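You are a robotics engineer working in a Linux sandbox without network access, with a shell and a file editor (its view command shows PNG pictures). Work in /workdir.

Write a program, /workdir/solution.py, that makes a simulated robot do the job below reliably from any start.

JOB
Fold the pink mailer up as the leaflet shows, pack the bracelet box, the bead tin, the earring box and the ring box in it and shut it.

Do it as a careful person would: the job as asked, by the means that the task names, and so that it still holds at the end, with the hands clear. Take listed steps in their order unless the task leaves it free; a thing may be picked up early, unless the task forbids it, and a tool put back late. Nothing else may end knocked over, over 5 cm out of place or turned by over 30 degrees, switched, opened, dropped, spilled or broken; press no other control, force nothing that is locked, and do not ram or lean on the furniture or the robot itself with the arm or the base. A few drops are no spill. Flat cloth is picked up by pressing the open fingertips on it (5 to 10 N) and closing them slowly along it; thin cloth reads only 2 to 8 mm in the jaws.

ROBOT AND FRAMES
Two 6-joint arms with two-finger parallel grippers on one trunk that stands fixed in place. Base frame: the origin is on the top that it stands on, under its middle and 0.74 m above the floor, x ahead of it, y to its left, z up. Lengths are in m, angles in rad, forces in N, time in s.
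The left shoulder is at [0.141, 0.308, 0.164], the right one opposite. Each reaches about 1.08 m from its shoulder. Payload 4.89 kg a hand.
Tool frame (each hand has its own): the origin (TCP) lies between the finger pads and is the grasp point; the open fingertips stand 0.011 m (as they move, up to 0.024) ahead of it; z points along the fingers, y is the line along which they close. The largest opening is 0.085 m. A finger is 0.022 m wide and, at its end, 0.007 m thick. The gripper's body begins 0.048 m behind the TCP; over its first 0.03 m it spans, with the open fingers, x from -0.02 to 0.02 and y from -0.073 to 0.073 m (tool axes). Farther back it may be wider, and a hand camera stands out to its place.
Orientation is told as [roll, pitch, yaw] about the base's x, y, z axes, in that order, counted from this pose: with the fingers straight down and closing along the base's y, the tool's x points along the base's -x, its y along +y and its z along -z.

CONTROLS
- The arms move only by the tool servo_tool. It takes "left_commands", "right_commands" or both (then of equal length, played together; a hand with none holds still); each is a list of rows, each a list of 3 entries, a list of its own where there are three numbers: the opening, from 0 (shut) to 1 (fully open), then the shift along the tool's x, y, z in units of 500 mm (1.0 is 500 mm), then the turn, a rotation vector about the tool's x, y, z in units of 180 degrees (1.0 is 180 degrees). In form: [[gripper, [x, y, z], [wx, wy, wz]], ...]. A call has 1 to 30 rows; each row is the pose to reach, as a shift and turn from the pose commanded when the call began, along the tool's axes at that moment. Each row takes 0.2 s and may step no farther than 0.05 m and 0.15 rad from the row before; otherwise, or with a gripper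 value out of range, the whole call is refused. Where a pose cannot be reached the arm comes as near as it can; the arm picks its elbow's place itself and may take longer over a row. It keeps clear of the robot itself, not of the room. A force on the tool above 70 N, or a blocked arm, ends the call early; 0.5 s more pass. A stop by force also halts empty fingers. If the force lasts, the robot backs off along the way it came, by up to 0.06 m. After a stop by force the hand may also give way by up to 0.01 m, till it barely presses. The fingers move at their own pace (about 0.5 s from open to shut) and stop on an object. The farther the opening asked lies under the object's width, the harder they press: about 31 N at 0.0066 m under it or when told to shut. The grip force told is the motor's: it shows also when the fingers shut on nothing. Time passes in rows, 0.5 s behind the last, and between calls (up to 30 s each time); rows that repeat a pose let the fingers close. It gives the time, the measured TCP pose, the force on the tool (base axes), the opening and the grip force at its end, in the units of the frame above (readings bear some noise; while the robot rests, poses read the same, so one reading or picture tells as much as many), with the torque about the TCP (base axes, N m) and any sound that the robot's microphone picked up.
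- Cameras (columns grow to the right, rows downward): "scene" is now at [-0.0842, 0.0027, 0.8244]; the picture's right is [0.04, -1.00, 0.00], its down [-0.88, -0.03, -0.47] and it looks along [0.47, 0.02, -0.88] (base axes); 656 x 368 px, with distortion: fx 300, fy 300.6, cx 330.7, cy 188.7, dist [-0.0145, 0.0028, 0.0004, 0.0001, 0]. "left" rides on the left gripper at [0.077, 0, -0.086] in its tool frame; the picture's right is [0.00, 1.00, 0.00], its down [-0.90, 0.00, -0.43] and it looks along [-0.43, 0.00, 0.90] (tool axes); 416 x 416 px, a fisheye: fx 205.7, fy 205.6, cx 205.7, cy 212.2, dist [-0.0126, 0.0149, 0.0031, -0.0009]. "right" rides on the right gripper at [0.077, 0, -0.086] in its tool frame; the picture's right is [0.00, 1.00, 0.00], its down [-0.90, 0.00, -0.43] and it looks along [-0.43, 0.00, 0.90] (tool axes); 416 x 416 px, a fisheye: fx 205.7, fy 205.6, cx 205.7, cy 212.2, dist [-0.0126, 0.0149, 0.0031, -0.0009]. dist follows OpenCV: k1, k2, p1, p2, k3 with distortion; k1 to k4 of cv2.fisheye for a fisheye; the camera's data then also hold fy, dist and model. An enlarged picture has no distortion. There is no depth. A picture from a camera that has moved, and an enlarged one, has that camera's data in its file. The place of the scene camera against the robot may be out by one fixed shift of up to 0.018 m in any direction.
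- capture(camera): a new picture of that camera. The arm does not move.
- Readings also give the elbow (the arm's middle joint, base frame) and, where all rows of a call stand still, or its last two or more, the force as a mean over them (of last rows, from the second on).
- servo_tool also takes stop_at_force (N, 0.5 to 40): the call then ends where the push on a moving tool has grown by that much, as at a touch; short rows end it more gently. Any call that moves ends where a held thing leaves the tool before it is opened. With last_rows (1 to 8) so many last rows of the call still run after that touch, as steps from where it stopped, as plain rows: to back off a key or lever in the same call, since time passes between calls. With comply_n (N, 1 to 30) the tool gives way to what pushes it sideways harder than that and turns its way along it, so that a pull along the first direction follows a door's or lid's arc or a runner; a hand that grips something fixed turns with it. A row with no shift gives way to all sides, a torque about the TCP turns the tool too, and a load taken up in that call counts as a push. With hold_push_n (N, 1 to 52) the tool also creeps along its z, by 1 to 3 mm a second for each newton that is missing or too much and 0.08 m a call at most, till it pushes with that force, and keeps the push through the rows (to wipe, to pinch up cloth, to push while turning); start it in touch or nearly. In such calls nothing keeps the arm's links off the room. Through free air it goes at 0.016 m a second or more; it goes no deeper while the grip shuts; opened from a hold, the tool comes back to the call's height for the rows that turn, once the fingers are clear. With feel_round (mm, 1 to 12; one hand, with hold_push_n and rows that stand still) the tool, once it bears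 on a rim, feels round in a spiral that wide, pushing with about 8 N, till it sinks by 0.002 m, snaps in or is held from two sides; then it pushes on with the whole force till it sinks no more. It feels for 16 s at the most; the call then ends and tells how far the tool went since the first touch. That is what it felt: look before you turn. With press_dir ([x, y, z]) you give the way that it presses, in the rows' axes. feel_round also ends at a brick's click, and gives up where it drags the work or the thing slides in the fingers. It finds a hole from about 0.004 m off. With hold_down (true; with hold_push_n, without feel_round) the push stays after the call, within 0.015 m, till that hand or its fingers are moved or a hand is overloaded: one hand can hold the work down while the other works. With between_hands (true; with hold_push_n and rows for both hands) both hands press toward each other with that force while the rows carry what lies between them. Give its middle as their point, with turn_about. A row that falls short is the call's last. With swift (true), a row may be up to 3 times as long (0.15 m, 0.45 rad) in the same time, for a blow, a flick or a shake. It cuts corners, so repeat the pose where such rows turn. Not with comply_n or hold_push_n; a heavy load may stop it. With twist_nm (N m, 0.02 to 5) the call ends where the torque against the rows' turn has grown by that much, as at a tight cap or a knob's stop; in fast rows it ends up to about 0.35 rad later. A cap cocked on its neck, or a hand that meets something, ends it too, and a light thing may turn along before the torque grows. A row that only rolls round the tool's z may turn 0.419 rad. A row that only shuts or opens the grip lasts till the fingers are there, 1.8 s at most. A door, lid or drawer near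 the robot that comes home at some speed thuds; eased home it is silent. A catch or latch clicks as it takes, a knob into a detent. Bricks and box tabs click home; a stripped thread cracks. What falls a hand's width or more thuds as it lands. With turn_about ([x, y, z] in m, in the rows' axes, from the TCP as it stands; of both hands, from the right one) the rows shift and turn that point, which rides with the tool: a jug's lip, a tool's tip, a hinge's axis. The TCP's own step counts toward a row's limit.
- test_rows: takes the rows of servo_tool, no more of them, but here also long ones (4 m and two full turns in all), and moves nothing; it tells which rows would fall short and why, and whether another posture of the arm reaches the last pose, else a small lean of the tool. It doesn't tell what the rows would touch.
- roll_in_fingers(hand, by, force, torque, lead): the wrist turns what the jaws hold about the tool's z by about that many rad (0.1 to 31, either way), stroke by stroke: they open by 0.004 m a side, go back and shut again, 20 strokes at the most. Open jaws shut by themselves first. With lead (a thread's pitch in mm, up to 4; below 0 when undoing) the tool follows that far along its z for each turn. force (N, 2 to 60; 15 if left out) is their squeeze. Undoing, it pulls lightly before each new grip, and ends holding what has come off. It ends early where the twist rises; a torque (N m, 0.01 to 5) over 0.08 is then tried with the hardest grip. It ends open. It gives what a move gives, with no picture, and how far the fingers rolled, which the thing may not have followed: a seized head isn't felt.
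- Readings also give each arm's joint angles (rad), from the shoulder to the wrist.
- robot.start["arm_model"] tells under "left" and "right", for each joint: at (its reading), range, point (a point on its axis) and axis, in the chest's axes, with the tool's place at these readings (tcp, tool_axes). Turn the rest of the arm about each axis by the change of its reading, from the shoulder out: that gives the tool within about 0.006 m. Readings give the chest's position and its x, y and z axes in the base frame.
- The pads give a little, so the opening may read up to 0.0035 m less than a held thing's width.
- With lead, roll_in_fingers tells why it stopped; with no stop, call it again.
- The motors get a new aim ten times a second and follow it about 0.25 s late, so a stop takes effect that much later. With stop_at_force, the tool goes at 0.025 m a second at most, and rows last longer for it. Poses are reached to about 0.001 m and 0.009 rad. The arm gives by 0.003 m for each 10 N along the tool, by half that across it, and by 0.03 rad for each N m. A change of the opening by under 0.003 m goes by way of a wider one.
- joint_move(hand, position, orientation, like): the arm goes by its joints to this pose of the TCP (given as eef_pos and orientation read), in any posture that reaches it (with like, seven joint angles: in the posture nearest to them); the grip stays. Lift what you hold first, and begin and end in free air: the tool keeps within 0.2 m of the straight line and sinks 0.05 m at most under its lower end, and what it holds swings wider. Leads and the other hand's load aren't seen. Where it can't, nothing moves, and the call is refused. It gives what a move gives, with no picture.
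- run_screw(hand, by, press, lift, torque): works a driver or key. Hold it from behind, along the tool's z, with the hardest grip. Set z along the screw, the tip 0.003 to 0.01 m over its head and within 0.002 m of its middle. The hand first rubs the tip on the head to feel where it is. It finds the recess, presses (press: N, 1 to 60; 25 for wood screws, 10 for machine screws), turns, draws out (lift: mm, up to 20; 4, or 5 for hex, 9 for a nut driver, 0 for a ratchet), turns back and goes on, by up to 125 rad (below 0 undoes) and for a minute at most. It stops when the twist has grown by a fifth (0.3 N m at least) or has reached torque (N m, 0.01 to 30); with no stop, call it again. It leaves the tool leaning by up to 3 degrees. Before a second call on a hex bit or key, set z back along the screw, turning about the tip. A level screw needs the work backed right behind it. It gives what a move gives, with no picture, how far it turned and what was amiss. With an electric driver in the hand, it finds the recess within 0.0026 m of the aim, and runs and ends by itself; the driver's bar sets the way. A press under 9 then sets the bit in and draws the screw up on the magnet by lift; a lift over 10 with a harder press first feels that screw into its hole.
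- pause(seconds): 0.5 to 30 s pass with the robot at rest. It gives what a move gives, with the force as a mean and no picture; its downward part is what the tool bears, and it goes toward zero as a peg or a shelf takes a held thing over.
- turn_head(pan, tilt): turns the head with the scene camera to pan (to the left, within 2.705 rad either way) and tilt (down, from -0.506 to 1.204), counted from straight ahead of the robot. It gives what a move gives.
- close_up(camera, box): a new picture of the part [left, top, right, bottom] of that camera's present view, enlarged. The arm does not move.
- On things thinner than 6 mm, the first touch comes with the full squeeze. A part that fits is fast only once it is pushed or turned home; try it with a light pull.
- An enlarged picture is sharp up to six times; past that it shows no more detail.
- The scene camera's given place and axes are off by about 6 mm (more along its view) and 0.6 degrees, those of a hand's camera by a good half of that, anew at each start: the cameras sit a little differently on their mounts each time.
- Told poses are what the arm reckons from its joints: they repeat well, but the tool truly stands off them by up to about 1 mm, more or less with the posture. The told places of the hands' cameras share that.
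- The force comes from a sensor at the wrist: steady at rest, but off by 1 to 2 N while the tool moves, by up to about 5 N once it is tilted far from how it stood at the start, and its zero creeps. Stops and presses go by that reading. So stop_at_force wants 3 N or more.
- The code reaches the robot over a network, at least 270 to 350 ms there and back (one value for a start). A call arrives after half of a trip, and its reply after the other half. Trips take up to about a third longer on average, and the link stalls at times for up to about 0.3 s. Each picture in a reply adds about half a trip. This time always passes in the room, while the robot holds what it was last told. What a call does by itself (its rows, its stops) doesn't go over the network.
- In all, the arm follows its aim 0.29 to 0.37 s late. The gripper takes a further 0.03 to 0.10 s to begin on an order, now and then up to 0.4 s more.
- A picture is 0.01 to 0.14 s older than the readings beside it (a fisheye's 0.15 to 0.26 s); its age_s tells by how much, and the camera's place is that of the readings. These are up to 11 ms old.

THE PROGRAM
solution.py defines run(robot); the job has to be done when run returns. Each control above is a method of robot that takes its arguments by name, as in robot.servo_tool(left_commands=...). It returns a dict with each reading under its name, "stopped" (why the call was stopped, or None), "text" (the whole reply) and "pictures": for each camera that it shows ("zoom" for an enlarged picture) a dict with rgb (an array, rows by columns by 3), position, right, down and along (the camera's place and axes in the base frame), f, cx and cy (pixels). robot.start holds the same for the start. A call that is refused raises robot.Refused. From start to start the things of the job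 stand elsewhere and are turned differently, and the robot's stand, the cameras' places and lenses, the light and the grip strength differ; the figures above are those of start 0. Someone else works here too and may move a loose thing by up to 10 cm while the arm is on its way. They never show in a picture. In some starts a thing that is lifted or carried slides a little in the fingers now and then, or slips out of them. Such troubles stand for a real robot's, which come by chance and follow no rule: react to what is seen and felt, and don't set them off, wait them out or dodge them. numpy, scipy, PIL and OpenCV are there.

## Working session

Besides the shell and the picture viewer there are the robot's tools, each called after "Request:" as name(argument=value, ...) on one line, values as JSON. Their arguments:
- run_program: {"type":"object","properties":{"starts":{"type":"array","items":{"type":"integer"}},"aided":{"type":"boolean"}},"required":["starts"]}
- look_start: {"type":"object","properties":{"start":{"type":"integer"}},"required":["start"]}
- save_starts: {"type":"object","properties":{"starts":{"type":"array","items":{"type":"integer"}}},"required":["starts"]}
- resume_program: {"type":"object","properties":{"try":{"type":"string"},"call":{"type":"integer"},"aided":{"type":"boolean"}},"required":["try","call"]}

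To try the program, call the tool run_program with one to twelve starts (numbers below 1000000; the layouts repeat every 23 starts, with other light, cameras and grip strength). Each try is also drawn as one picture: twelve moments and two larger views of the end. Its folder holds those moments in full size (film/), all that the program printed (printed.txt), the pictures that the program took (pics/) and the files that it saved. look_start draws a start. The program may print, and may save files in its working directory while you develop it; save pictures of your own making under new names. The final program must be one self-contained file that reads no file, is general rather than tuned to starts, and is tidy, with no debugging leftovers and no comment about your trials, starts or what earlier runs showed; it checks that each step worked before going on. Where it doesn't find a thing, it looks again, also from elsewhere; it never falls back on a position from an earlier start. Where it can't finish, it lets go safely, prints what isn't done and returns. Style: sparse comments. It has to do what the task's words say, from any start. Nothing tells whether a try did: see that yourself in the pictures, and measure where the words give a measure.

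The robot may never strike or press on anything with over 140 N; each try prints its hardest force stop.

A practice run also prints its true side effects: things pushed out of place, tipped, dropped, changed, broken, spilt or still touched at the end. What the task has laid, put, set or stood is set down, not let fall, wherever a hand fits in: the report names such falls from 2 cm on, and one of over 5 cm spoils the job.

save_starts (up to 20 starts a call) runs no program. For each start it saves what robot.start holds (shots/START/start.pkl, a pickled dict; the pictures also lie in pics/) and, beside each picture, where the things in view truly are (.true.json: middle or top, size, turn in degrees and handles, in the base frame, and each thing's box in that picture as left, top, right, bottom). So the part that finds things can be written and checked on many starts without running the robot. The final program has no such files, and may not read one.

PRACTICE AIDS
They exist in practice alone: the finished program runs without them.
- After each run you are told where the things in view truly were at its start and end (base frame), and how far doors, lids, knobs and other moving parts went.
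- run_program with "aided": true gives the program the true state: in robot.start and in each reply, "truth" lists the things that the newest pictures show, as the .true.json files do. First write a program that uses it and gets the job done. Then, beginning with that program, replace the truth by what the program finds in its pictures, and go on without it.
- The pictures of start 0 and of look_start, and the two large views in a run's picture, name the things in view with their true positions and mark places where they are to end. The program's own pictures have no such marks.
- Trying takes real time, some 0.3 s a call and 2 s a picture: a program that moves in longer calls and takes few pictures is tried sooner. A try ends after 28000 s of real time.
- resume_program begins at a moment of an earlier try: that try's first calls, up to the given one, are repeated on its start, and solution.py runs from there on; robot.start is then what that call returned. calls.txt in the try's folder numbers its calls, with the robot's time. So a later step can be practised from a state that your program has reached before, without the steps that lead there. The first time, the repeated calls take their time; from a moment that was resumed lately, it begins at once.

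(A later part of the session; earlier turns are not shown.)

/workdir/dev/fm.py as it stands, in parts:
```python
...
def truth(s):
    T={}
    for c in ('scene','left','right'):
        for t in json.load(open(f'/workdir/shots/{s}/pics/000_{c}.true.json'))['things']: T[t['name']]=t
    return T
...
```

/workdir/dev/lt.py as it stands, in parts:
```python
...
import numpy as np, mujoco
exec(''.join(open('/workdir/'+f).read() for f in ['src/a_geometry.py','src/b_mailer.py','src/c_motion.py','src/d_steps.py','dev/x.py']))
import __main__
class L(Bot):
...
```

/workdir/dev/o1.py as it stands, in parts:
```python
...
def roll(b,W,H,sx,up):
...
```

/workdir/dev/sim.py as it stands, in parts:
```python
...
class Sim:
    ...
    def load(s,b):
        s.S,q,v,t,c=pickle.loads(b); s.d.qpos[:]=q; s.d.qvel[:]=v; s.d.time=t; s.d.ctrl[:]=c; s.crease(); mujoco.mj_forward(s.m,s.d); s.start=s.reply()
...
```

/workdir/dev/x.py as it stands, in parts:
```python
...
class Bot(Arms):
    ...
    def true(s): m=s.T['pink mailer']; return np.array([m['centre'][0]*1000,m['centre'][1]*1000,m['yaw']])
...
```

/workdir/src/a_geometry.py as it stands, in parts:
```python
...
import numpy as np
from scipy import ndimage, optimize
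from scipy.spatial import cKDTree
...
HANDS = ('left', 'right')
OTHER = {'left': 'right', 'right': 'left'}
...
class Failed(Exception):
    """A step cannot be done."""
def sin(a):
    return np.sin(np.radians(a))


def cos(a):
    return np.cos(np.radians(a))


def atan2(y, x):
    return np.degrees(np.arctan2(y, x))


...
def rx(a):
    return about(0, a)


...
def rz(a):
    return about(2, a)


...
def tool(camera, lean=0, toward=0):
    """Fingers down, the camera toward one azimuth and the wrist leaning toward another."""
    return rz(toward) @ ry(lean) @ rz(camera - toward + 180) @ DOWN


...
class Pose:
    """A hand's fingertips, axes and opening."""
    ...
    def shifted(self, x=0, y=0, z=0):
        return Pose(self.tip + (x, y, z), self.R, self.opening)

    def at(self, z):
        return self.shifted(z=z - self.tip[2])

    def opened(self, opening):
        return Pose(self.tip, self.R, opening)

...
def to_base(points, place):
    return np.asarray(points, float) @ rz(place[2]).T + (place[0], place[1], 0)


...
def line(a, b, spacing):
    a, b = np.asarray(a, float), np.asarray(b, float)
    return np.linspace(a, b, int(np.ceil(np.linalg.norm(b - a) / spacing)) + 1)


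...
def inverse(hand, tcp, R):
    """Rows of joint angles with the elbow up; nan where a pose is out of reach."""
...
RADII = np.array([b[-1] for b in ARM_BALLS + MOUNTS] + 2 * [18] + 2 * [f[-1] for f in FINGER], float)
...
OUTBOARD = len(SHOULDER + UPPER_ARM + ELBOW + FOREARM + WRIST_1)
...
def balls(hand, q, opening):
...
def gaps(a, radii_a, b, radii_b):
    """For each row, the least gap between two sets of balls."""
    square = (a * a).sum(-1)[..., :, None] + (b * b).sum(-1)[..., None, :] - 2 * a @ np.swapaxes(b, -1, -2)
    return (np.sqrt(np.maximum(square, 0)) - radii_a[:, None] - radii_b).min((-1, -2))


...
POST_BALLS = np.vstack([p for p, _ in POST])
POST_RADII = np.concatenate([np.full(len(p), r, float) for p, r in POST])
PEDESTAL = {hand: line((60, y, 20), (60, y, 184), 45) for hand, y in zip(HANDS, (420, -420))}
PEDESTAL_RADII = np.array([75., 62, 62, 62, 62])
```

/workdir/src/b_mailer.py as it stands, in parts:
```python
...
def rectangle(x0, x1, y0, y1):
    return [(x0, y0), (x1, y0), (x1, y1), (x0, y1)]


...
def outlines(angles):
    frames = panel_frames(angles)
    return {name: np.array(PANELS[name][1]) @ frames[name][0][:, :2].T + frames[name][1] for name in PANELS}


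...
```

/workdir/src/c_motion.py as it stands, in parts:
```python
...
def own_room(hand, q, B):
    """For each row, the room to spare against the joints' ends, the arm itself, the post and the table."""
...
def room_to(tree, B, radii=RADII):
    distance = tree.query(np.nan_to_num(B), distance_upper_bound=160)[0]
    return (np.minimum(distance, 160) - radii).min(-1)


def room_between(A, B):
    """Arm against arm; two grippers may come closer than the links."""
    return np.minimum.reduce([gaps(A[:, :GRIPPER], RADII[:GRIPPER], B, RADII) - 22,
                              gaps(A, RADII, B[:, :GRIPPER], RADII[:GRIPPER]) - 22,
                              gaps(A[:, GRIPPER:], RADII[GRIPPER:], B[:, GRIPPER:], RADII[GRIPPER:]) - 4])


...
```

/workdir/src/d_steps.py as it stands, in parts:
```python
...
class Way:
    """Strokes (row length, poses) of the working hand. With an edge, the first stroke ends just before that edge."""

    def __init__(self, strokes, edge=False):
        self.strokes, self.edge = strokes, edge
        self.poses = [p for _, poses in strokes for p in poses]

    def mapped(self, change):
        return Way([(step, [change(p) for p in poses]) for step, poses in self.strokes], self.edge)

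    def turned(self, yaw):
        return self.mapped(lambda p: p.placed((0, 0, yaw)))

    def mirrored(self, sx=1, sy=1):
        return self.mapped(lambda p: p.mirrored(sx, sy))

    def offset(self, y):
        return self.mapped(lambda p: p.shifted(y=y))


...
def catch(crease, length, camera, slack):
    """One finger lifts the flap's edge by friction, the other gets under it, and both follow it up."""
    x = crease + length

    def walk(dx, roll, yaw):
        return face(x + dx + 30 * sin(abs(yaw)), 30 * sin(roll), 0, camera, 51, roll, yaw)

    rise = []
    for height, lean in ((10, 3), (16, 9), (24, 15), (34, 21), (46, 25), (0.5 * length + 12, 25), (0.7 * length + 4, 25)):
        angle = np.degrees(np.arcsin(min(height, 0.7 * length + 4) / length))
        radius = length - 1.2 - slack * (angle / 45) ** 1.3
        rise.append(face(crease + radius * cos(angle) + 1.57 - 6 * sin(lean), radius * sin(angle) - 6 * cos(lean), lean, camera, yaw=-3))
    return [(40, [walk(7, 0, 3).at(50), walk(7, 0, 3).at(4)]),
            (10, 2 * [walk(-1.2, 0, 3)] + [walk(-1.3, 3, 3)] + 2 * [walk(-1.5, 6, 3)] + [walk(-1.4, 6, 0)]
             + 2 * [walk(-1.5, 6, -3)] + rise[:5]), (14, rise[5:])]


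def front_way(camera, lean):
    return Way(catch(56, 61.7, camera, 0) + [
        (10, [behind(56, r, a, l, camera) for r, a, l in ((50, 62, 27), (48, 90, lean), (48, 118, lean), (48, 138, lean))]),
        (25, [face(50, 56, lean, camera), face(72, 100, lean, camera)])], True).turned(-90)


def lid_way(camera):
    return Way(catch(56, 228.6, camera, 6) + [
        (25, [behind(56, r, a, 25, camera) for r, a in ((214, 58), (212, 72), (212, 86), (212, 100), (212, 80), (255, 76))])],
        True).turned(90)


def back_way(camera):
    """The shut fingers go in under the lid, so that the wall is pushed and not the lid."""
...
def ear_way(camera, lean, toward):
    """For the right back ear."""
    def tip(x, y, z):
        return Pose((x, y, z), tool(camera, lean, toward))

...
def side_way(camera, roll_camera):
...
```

View /workdir/m1.png

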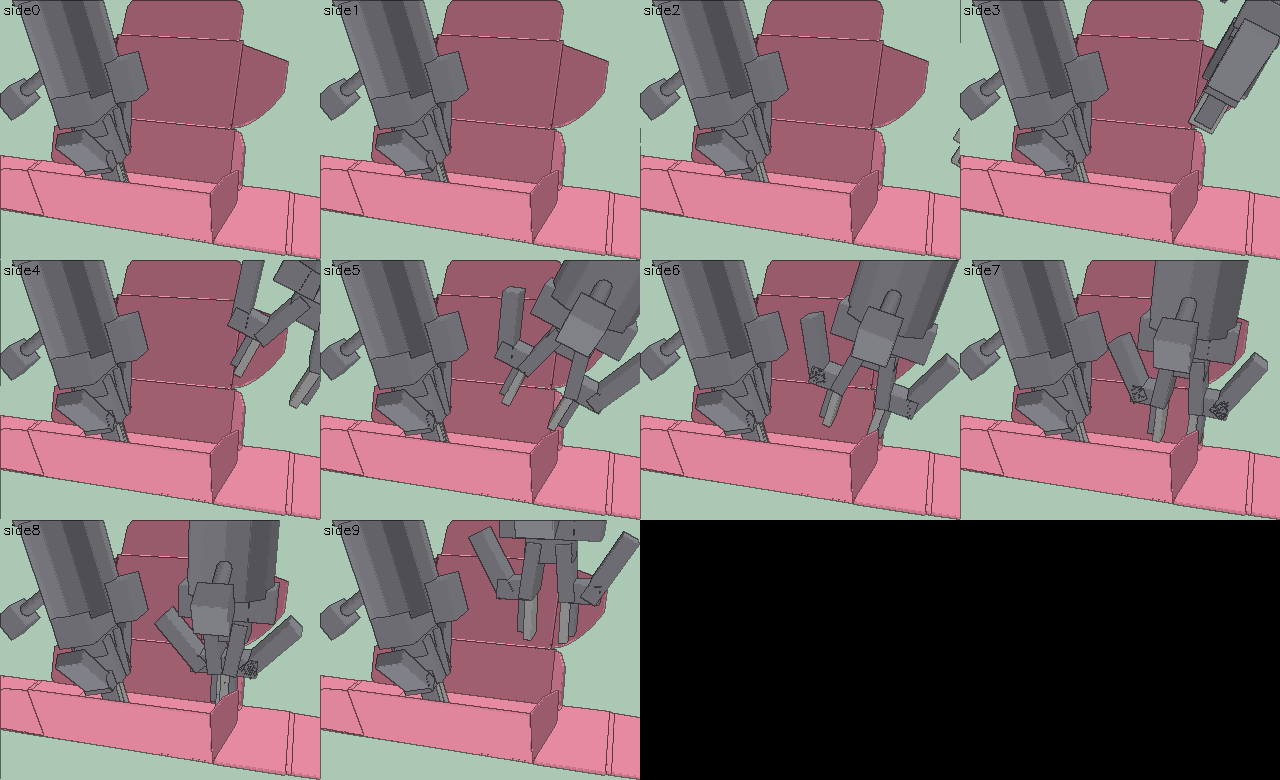

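```bash
cd /workdir; python3 - <<'EOF'
s=open('src/d_steps.py').read()
s=s.replace("""    return [(40, [walk(7, 0, 3).at(50), walk(7, 0, 3).at(4)]),
""","""    return [(40, [walk(-14, 0, 3).at(60), walk(-14, 0, 3).at(5)]),
""")
s=s.replace("the first stroke ends just before that edge.","the first stroke ends just above that edge.")
s=s.replace("((214, 58), (212, 72), (212, 86), (212, 100), (212, 80), (255, 76))])],","((214, 58), (212, 72), (212, 90), (212, 104), (212, 116), (212, 100), (214, 84), (255, 80))])],")
s+='''

class Task:
    """A piece of work: the ways to do it, the other hand's ways to hold the work down, the shapes that the card takes."""

    def __init__(self, name, ways, holds, shapes, after):
        self.name, self.ways, self.holds, self.shapes, self.after = name, ways, holds, shapes, after


def holds(x, y, *attitudes):
    return [Pose((x, y, 0), tool(*attitude)) for attitude in attitudes]


def folding_tasks():
    tasks = [Task('front wall', [front_way(camera, lean).mapped(lambda p: p.shifted(x))
                                 for x in (0, 44, -44) for camera in (0, 180) for lean in (25, 42)],
                  holds(0, 40, (90, 22, 90), (90, 4, 90), (30, 25, 60), (150, 25, 120)),
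                  [{'front': 45}, {'front': 90}], {'front': 72}),
             Task('lid', [lid_way(camera).mapped(lambda p: p.shifted(x)) for x in (0, 18, -18) for camera in (0, 180)],
                  holds(0, -25, (-90, 28, -90)) + holds(35, -25, (-70, 35, -55)) + holds(-35, -25, (-110, 35, -125)),
                  [{'back': a} for a in (15, 35, 60, 90, 115)], {'back': 48, 'lid': 6}),
             Task('back wall', [back_way(camera).mapped(lambda p: p.shifted(x)) for x in (0, 45, -45) for camera in (90, -90)],
                  holds(0, -28, (-90, 14, -90)) + holds(25, -28, (-90, 26, -32)) + holds(-25, -28, (-90, 26, -148)),
                  [{'back': 90}, {'back': 140, 'lid': -40}], {'back': 72, 'lid': -15})]
    for s in (1, -1):
        aside = [p.mirrored(s) for p in holds(-25, 0, (180, 15, 180), (-135, 20, -150), (-90, 18, 180), (135, 28, 165))]
        name = 'right ' if s > 0 else 'left '
        front = [ear_way(*a).mirrored(s, -1) for a in ((0, 25, 0), (-45, 15, -45), (90, 20, 0), (-30, 0, 0), (150, 0, 0))]
        back = [ear_way(*a).mirrored(s) for a in ((-45, 30, -45), (-60, 25, -20), (-90, 25, -60), (-135, 22, -70), (0, 40, 0))]
        sides = [side_way(camera, roll).mirrored(s) for camera, roll in ((0, -90), (180, -90))]
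        tasks += [Task(name + 'front ear', front, aside, [{('front ear', s): -10}], {('front ear', s): 73}),
                  Task(name + 'back ear', back, aside, [{('back ear', s): -10}], {('back ear', s): 73}),
                  Task(name + 'side wall', sides, aside, [{('outer', s): a} for a in (15, 40, 65, 90)],
                       {(part, s): 90 for part in ('outer', 'top', 'inner', 'front ear', 'back ear')})]
    return tasks
'''
open('src/d_steps.py','w').write(s)
EOF
cat > src/e_plan.py <<'EOF'


# Where the mailer has to lie for a piece of work, and how it gets there.

FIXED_BALLS = np.vstack([POST_BALLS[:18], *PEDESTAL.values()])
FIXED_RADII = np.concatenate([POST_RADII[:18], PEDESTAL_RADII, PEDESTAL_RADII])


def spread(points, places):
    return (rz(places[:, 2])[:, None] @ points[..., None])[..., 0] + (places * (1, 1, 0))[:, None]


def rim(shapes):
    points = np.vstack([line(a, b, 30)[:-1] for shape in shapes for outline in outlines(shape).values()
                        for a, b in zip(outline, np.roll(outline, -1, 0))])
    outward = np.argsort(-np.hypot(points[:, 0], points[:, 1]))
    return points[outward[np.unique(np.round(points[outward] / 22 + (0, 0, 0.35)), axis=0, return_index=True)[1]]]


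def thinned(poses):
    kept = poses[:1]
    for pose, following in zip(poses[1:], poses[2:]):
        if max(np.linalg.norm(following.tip - kept[-1].tip), np.abs(following.R - kept[-1].R).max() * 200) > 70:
            kept.append(pose)
    return kept + poses[1:][-1:]


def grip(x, camera, lean, wall=72):
    """On the front wall, which stands at the angle wall."""
    R = rx(90 - wall) @ tool(camera, lean, 0)
    return Pose((x, -56 - 28 * cos(wall), 0.9 + 28 * sin(wall)), R)


class Planner:
    def __init__(self, things, table):
        """things: points on what stands on the table. table: its sides, as rows of (nx, ny, offset) with n inward."""
        self.things, self.tree, self.table = things, cKDTree(things), table

    def inside_table(self, points):
        return (points[..., :2] @ self.table[:, :2].T - self.table[:, 2]).min((-1, -2))

    def card_room(self, shapes, places):
        points = rim(shapes)
        room = self.inside_table(spread(np.array(rectangle(-70, 70, -56, 56)) @ np.eye(3)[:2], places))
        raised = points[:, 2] > 8
        for part in np.array_split(np.arange(len(places)), len(places) // 400 + 1):
            part = part[room[part] > -20]
            P = spread(points, places[part])
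            room[part] = np.minimum(room[part], room_to(self.tree, P, 6))
            if raised.any():
                room[part] = np.minimum(room[part], gaps(P[:, raised], np.zeros(raised.sum()), FIXED_BALLS, FIXED_RADII))
        return room

    def arm_room(self, hand, poses, places):
        """For each place, the arm's least room at these poses, its joint angles and its balls."""
        R = rz(places[:, 2])[:, None] @ np.array([p.R for p in poses])
        q = inverse(hand, spread(np.array([p.tcp for p in poses]), places).reshape(-1, 3), R.reshape(-1, 3, 3))
        B = balls(hand, q, np.tile([p.opening for p in poses], len(places)))
        room = np.minimum(own_room(hand, q, B), room_to(self.tree, B[:, OUTBOARD:], RADII[OUTBOARD:]) - 3)
        q, B = q.reshape(len(places), -1, 6), B.reshape(len(places), len(poses), -1, 3)
        flips = np.abs(np.diff(q, axis=1)).max((1, 2), initial=0) > 170
        return np.where(flips, -999, room.reshape(len(places), -1).min(1)), q, B

    def rate(self, task, shape, places, hands=HANDS):
        """For each place, the best room for the task and the (hand, way, hold) that gives it."""
        limit = np.minimum(self.card_room([shape] + [{**shape, **s} for s in task.shapes], places), 25)
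        best, choice = np.full(len(places), -20.), [None] * len(places)
        for hand in hands:
            todo = np.flatnonzero(limit > best)
            if not len(todo):
                break
            holding = [self.arm_room(OTHER[hand], [hold], places[todo]) for hold in task.holds]
            cap = np.minimum(limit[todo], np.max([h[0] for h in holding], 0))
            for rank, way in enumerate(task.ways):
                poses = thinned(way.poses)
                i = np.flatnonzero(cap > best[todo] + 2)
                for probe in (poses[-1:], poses[:1], poses):
                    if len(i):
                        room, _, B = self.arm_room(hand, probe, places[todo[i]])
                        keep = room > best[todo[i]] + 2
                        i, room, B = i[keep], room[keep], B[keep]
                if way.edge and len(i):
                    room = np.minimum(room, self.inside_table(spread(poses[0].tip[None], places[todo[i]])) + 30)
                for hold, (held, _, H) in zip(task.holds, holding) if len(i) else ():
                    both = np.minimum(np.minimum(room, held[i]), limit[todo[i]])
                    k = np.flatnonzero(both > best[todo[i]] + 2)
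                    both[k] = np.minimum(both[k], room_between(B[k], H[i[k]]).min(1))
                    for j in k[both[k] > best[todo[i[k]]] + 2]:
                        best[todo[i[j]]], choice[todo[i[j]]] = both[j], (hand, way, hold)
        return best, choice

    def carries(self, shape, place, grips):
        """Places that the mailer can be slid to: the places, their costs, and a function that gives (hand, grip, path)."""
        size = np.array([29, 29, 37])
        index = np.stack(np.meshgrid(*map(np.arange, size), indexing='ij'), -1).reshape(-1, 3)
        places = place + (index - size // 2) * (20, 20, 10)
        home = len(places) // 2
        room = np.full(len(places), -999.)
        near = (np.hypot(*(places - place)[:, :2].T) < 285) & (np.hypot(places[:, 0], places[:, 1]) > 100) & (places[:, 0] > -20)
        room[near] = self.card_room([shape], places[near])
        room[home] = max(room[home], -20)
        free = np.flatnonzero(room >= min(3, room[home] - 1))
        moves = np.array([m for m in np.ndindex(3, 3, 3) if m > (1, 1, 1)]) - 1
        pairs = cKDTree(index[free]).query_pairs(1.01, np.inf, output_type='ndarray')
        length = np.linalg.norm((places[free[pairs[:, 0]]] - places[free[pairs[:, 1]]]) * (1, 1, 2), axis=1)
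        start, found = np.searchsorted(free, home), []
        for hand in HANDS:
            for pose in grips:
                if self.arm_room(hand, [pose.opened(34).shifted(*(-70 * pose.R[:, 2])), pose.opened(34)], place[None])[0] < 0:
                    continue
                arm, q, _ = self.arm_room(hand, [pose.opened(34)], places[free])
                tight = np.minimum(arm, np.maximum(room[free], 0) + 3)
                a, b = pairs.T
                ok = (np.minimum(arm[a], arm[b]) >= min(3, arm[start])) & (np.abs(q[a, 0, 5] - q[b, 0, 5]) < 90)
                weight = length * (1 + 2 * np.clip(1 - np.minimum(tight[a], tight[b]) / 20, 0, 1))
                graph = sparse.coo_matrix((weight[ok], (a[ok], b[ok])), (len(free), len(free)))
                found.append((hand, pose, *sparse.csgraph.dijkstra(graph, False, start, True)))
        if not found:
            raise Failed('no hand can take the mailer')
        cost = np.array([f[2] for f in found])

        def carry(i):
            hand, pose, _, before = found[cost[:, i].argmin()]
            path = [i]
            while path[-1] != start:
                path.append(before[path[-1]])
            return hand, pose, places[free[path[::-1]]]

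        return places[free], cost.min(0), carry

    def new_place(self, tasks, shape, place, grips):
        """The carry to a near place that suits the first task and as many of the next ones as it can."""
        places, cost, carry = self.carries(shape, place, grips)
        order = np.argsort(cost)[:np.isfinite(cost).sum()]
        good, room = order[:0], np.full(len(places), 25.)
        for part in np.array_split(order, len(order) // 400 + 1):
            room[part] = self.rate(tasks[0], shape, places[part])[0]
            good = np.append(good, part[room[part] > 1])
            if (room[good] > 8).sum() > 150:
                break
        if not len(good):
            raise Failed('found no place for the ' + tasks[0].name)
        count = np.zeros(len(places))
        left = good
        for done, task in zip(tasks, tasks[1:]):
            shape = {**shape, **done.after}
            left = left[self.rate(task, shape, places[left])[0] > 5]
            count[left] += 1
            if not len(left):
                break
        return carry(good[np.argmax(25 * np.minimum(room[good], 14) + 90 * count[good] - 0.5 * cost[good])])
EOF
sed -i 's/^from scipy import ndimage, optimize/from scipy import ndimage, optimize, sparse/' src/a_geometry.py; sed -i '/moves = np.array(\[m for m in np.ndindex/d' src/e_plan.py
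cat > dev/plan.py <<'EOF'
"""planning only, on the true layouts"""
import sys,json,time,glob; import numpy as np
exec(''.join(open(f).read() for f in sorted(glob.glob('/workdir/src/[a-e]_*.py'))))
def truth(s):
    T={}
    for c in ('scene','left','right'):
        for t in json.load(open(f'/workdir/shots/{s}/pics/000_{c}.true.json'))['things']: T[t['name']]=t
    return T
exec(open('/workdir/dev/world.py').read())
if __name__=='__main__':
  for s in map(int,sys.argv[1:]):
    t0=time.time(); place,P=world(truth(s)); tasks=folding_tasks(); shape={}; out='%d %s'%(s,place.astype(int))
    try:
      for i,t in enumerate(tasks):
        r,c=P.rate(t,shape,place[None])
        if r[0]<2 and i:
            h,g,path=P.new_place(tasks[i:],shape,place,[grip(x,cam,l) for cam in (0,180) for x,l in ((0,0),(45,22),(-45,-22))]); place=path[-1]; out+='\n    carry %s %d->%s'%(h[0],len(path),place.astype(int))
            r,c=P.rate(t,shape,place[None])
        out+=' %s:%s%d%d(%d)'%(''.join(w[0] for w in t.name.split()),*((c[0][0][0],t.ways.index(c[0][1]),t.holds.index(c[0][2])) if c[0] else ('-',0,0)),r[0]); shape.update(t.after)
    except Failed as e: out+=' FAILED %s'%e
    print(out,'%.0fs'%(time.time()-t0),flush=True)
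EOF
cat > dev/world.py <<'EOF'
def world(T):
    m=T['pink mailer']; place=np.array([m['centre'][0]*1e3,m['centre'][1]*1e3,m['yaw']]); A=place[1]>0
    a,b=[np.array(T[n]['centre'])*1e3 for n in ('bracelet box','ring box')]; c=(a+b)/2; tray=(c[0],c[1],atan2(*(b-a)[1::-1]))
    G=lambda *r:np.stack(np.meshgrid(*r),-1).reshape(-1,len(r))
    P=[to_base(G(np.linspace(-160,160,33),np.linspace(-65,65,14),[0,12]),tray),to_base(G(np.linspace(-145,145,30),np.linspace(-38,38,8),[28]),tray)]
    if 'mailer leaflet' in T: l=T['mailer leaflet']; lp=(l['centre'][0]*1e3,l['centre'][1]*1e3,l['yaw'])
    else: lp=(-200,-140,90)
    U=G(np.linspace(-150,150,31),np.linspace(0,1,30)); P.append(to_base(np.c_[U[:,0],-96+U[:,1]*150,265*U[:,1]],lp))
    if A: P.append(G(np.linspace(490,680,12),np.linspace(-315,-100,12),[30,100]))
    return place,Planner(np.vstack(P),np.array([[1,0,-70],[-1,0,-680]] if A else [[1,0,-370],[-1,0,-380]],float))
EOF
(dev/py dev/plan.py 12 7 > /tmp/a.txt 2>&1 & dev/py dev/plan.py 17 5 > /tmp/b.txt 2>&1; wait); cat /tmp/a.txt /tmp/b.txt
```

```text
Traceback (most recent call last):
  File "/workdir/dev/plan.py", line 15, in <module>
    r,c=P.rate(t,shape,place[None])
        ~~~~~~^^^^^^^^^^^^^^^^^^^^^
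  File "<string>", line 650, in rate
  File "<string>", line 313, in room_between
  File "<string>", line 220, in gaps
ValueError: operands could not be broadcast together with shapes (1,4,48,48) (32,1) 
Traceback (most recent call last):
  File "/workdir/dev/plan.py", line 15, in <module>
    r,c=P.rate(t,shape,place[None])
        ~~~~~~^^^^^^^^^^^^^^^^^^^^^
  File "<string>", line 650, in rate
  File "<string>", line 313, in room_between
  File "<string>", line 220, in gaps
ValueError: operands could not be broadcast together with shapes (1,4,48,48) (32,1) 
```

```bash
cd /workdir && ls -la . src dev && wc -l src/*.py dev/*.py
```

```text
.:
total 3872
drwxr-xr-x  8 agent agent    4096 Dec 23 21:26 .
drwxr-xr-x 22 root  root     4096 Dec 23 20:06 ..
drwxr-xr-x  2 agent agent    4096 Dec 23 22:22 dev
-rw-r--r--  1 agent agent       0 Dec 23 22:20 log.txt
-rw-r--r--  1 agent agent   68869 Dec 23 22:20 m1.png
-rw-r--r--  1 agent agent 3704591 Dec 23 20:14 m2.png
drwxr-xr-x  2 agent agent    4096 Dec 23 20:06 pics
drwxr-xr-x 19 agent agent    4096 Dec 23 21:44 runs
drwxr-xr-x 25 agent agent    4096 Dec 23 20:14 shots
-rw-r--r--  1 agent agent   42009 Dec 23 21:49 solution.py
drwxr-xr-x  2 agent agent    4096 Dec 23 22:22 src
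drwxr-xr-x  3 agent agent    4096 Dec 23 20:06 start0
-rw-r--r--  1 agent agent   11452 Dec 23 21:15 states.json
-rw-r--r--  1 agent agent   90861 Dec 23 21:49 states.pkl

dev:
total 6596
drwxr-xr-x 2 agent agent    4096 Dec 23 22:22 .
drwxr-xr-x 8 agent agent    4096 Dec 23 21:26 ..
-rw-r--r-- 1 agent agent    2302 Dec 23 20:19 base0.py
-rw-r--r-- 1 agent agent    3982 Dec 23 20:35 bot0.py
-rw-r--r-- 1 agent agent    4755 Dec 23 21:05 bot1.py
-rw-r--r-- 1 agent agent    1922 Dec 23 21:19 cal.py
-rw-r--r-- 1 agent agent    1740 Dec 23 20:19 cam.py
-rw-r--r-- 1 agent agent    1011 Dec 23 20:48 e.py
-rw-r--r-- 1 agent agent    1958 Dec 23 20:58 e12.py
-rw-r--r-- 1 agent agent     563 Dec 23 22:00 f2.py
-rw-r--r-- 1 agent agent    3034 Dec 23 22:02 f3.py
-rw-r--r-- 1 agent agent    4507 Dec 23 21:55 fm.py
-rw-r--r-- 1 agent agent     641 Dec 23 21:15 ik.py
-rw-r--r-- 1 agent agent    2725 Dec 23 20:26 kin.py
-rwxr-xr-x 1 agent agent      87 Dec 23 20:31 last.sh
-rw-r--r-- 1 agent agent     920 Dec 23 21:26 lrun.py
-rw-r--r-- 1 agent agent    2974 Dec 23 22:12 lt.py
-rwxr-xr-x 1 agent agent     312 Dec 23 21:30 mk.sh
-rw-r--r-- 1 agent agent    4868 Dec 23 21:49 o1.py
-rw-r--r-- 1 agent agent    1382 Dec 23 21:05 ops.py
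-rw-r--r-- 1 agent agent 6599396 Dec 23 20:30 ortho.npy
-rw-r--r-- 1 agent agent    1204 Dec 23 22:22 plan.py
-rwxr-xr-x 1 agent agent     120 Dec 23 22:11 py
-rw-r--r-- 1 agent agent     469 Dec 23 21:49 r1.py
-rw-r--r-- 1 agent agent     498 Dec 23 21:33 r2.py
-rw-r--r-- 1 agent agent   16954 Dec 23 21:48 sim.py
-rw-r--r-- 1 agent agent    1979 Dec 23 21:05 t1.py
-rw-r--r-- 1 agent agent    2870 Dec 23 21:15 t2.py
-rw-r--r-- 1 agent agent     902 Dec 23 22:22 world.py
-rw-r--r-- 1 agent agent    4401 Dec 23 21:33 x.py

src:
total 48
drwxr-xr-x 2 agent agent 4096 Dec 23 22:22 .
drwxr-xr-x 8 agent agent 4096 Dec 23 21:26 ..
-rw-r--r-- 1 agent agent 8265 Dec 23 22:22 a_geometry.py
-rw-r--r-- 1 agent agent 2840 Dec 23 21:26 b_mailer.py
-rw-r--r-- 1 agent agent 6700 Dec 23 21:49 c_motion.py
-rw-r--r-- 1 agent agent 6947 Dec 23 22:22 d_steps.py
-rw-r--r-- 1 agent agent 8003 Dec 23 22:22 e_plan.py
   228 src/a_geometry.py
    61 src/b_mailer.py
   139 src/c_motion.py
   135 src/d_steps.py
   150 src/e_plan.py
    43 dev/base0.py
    74 dev/bot0.py
    81 dev/bot1.py
    34 dev/cal.py
    34 dev/cam.py
    23 dev/e.py
    35 dev/e12.py
     9 dev/f2.py
    37 dev/f3.py
    58 dev/fm.py
     9 dev/ik.py
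    86 dev/kin.py
    17 dev/lrun.py
    40 dev/lt.py
    81 dev/o1.py
    21 dev/ops.py
    21 dev/plan.py
     9 dev/r1.py
     9 dev/r2.py
   215 dev/sim.py
    33 dev/t1.py
    45 dev/t2.py
    10 dev/world.py
    65 dev/x.py
  1802 total
```

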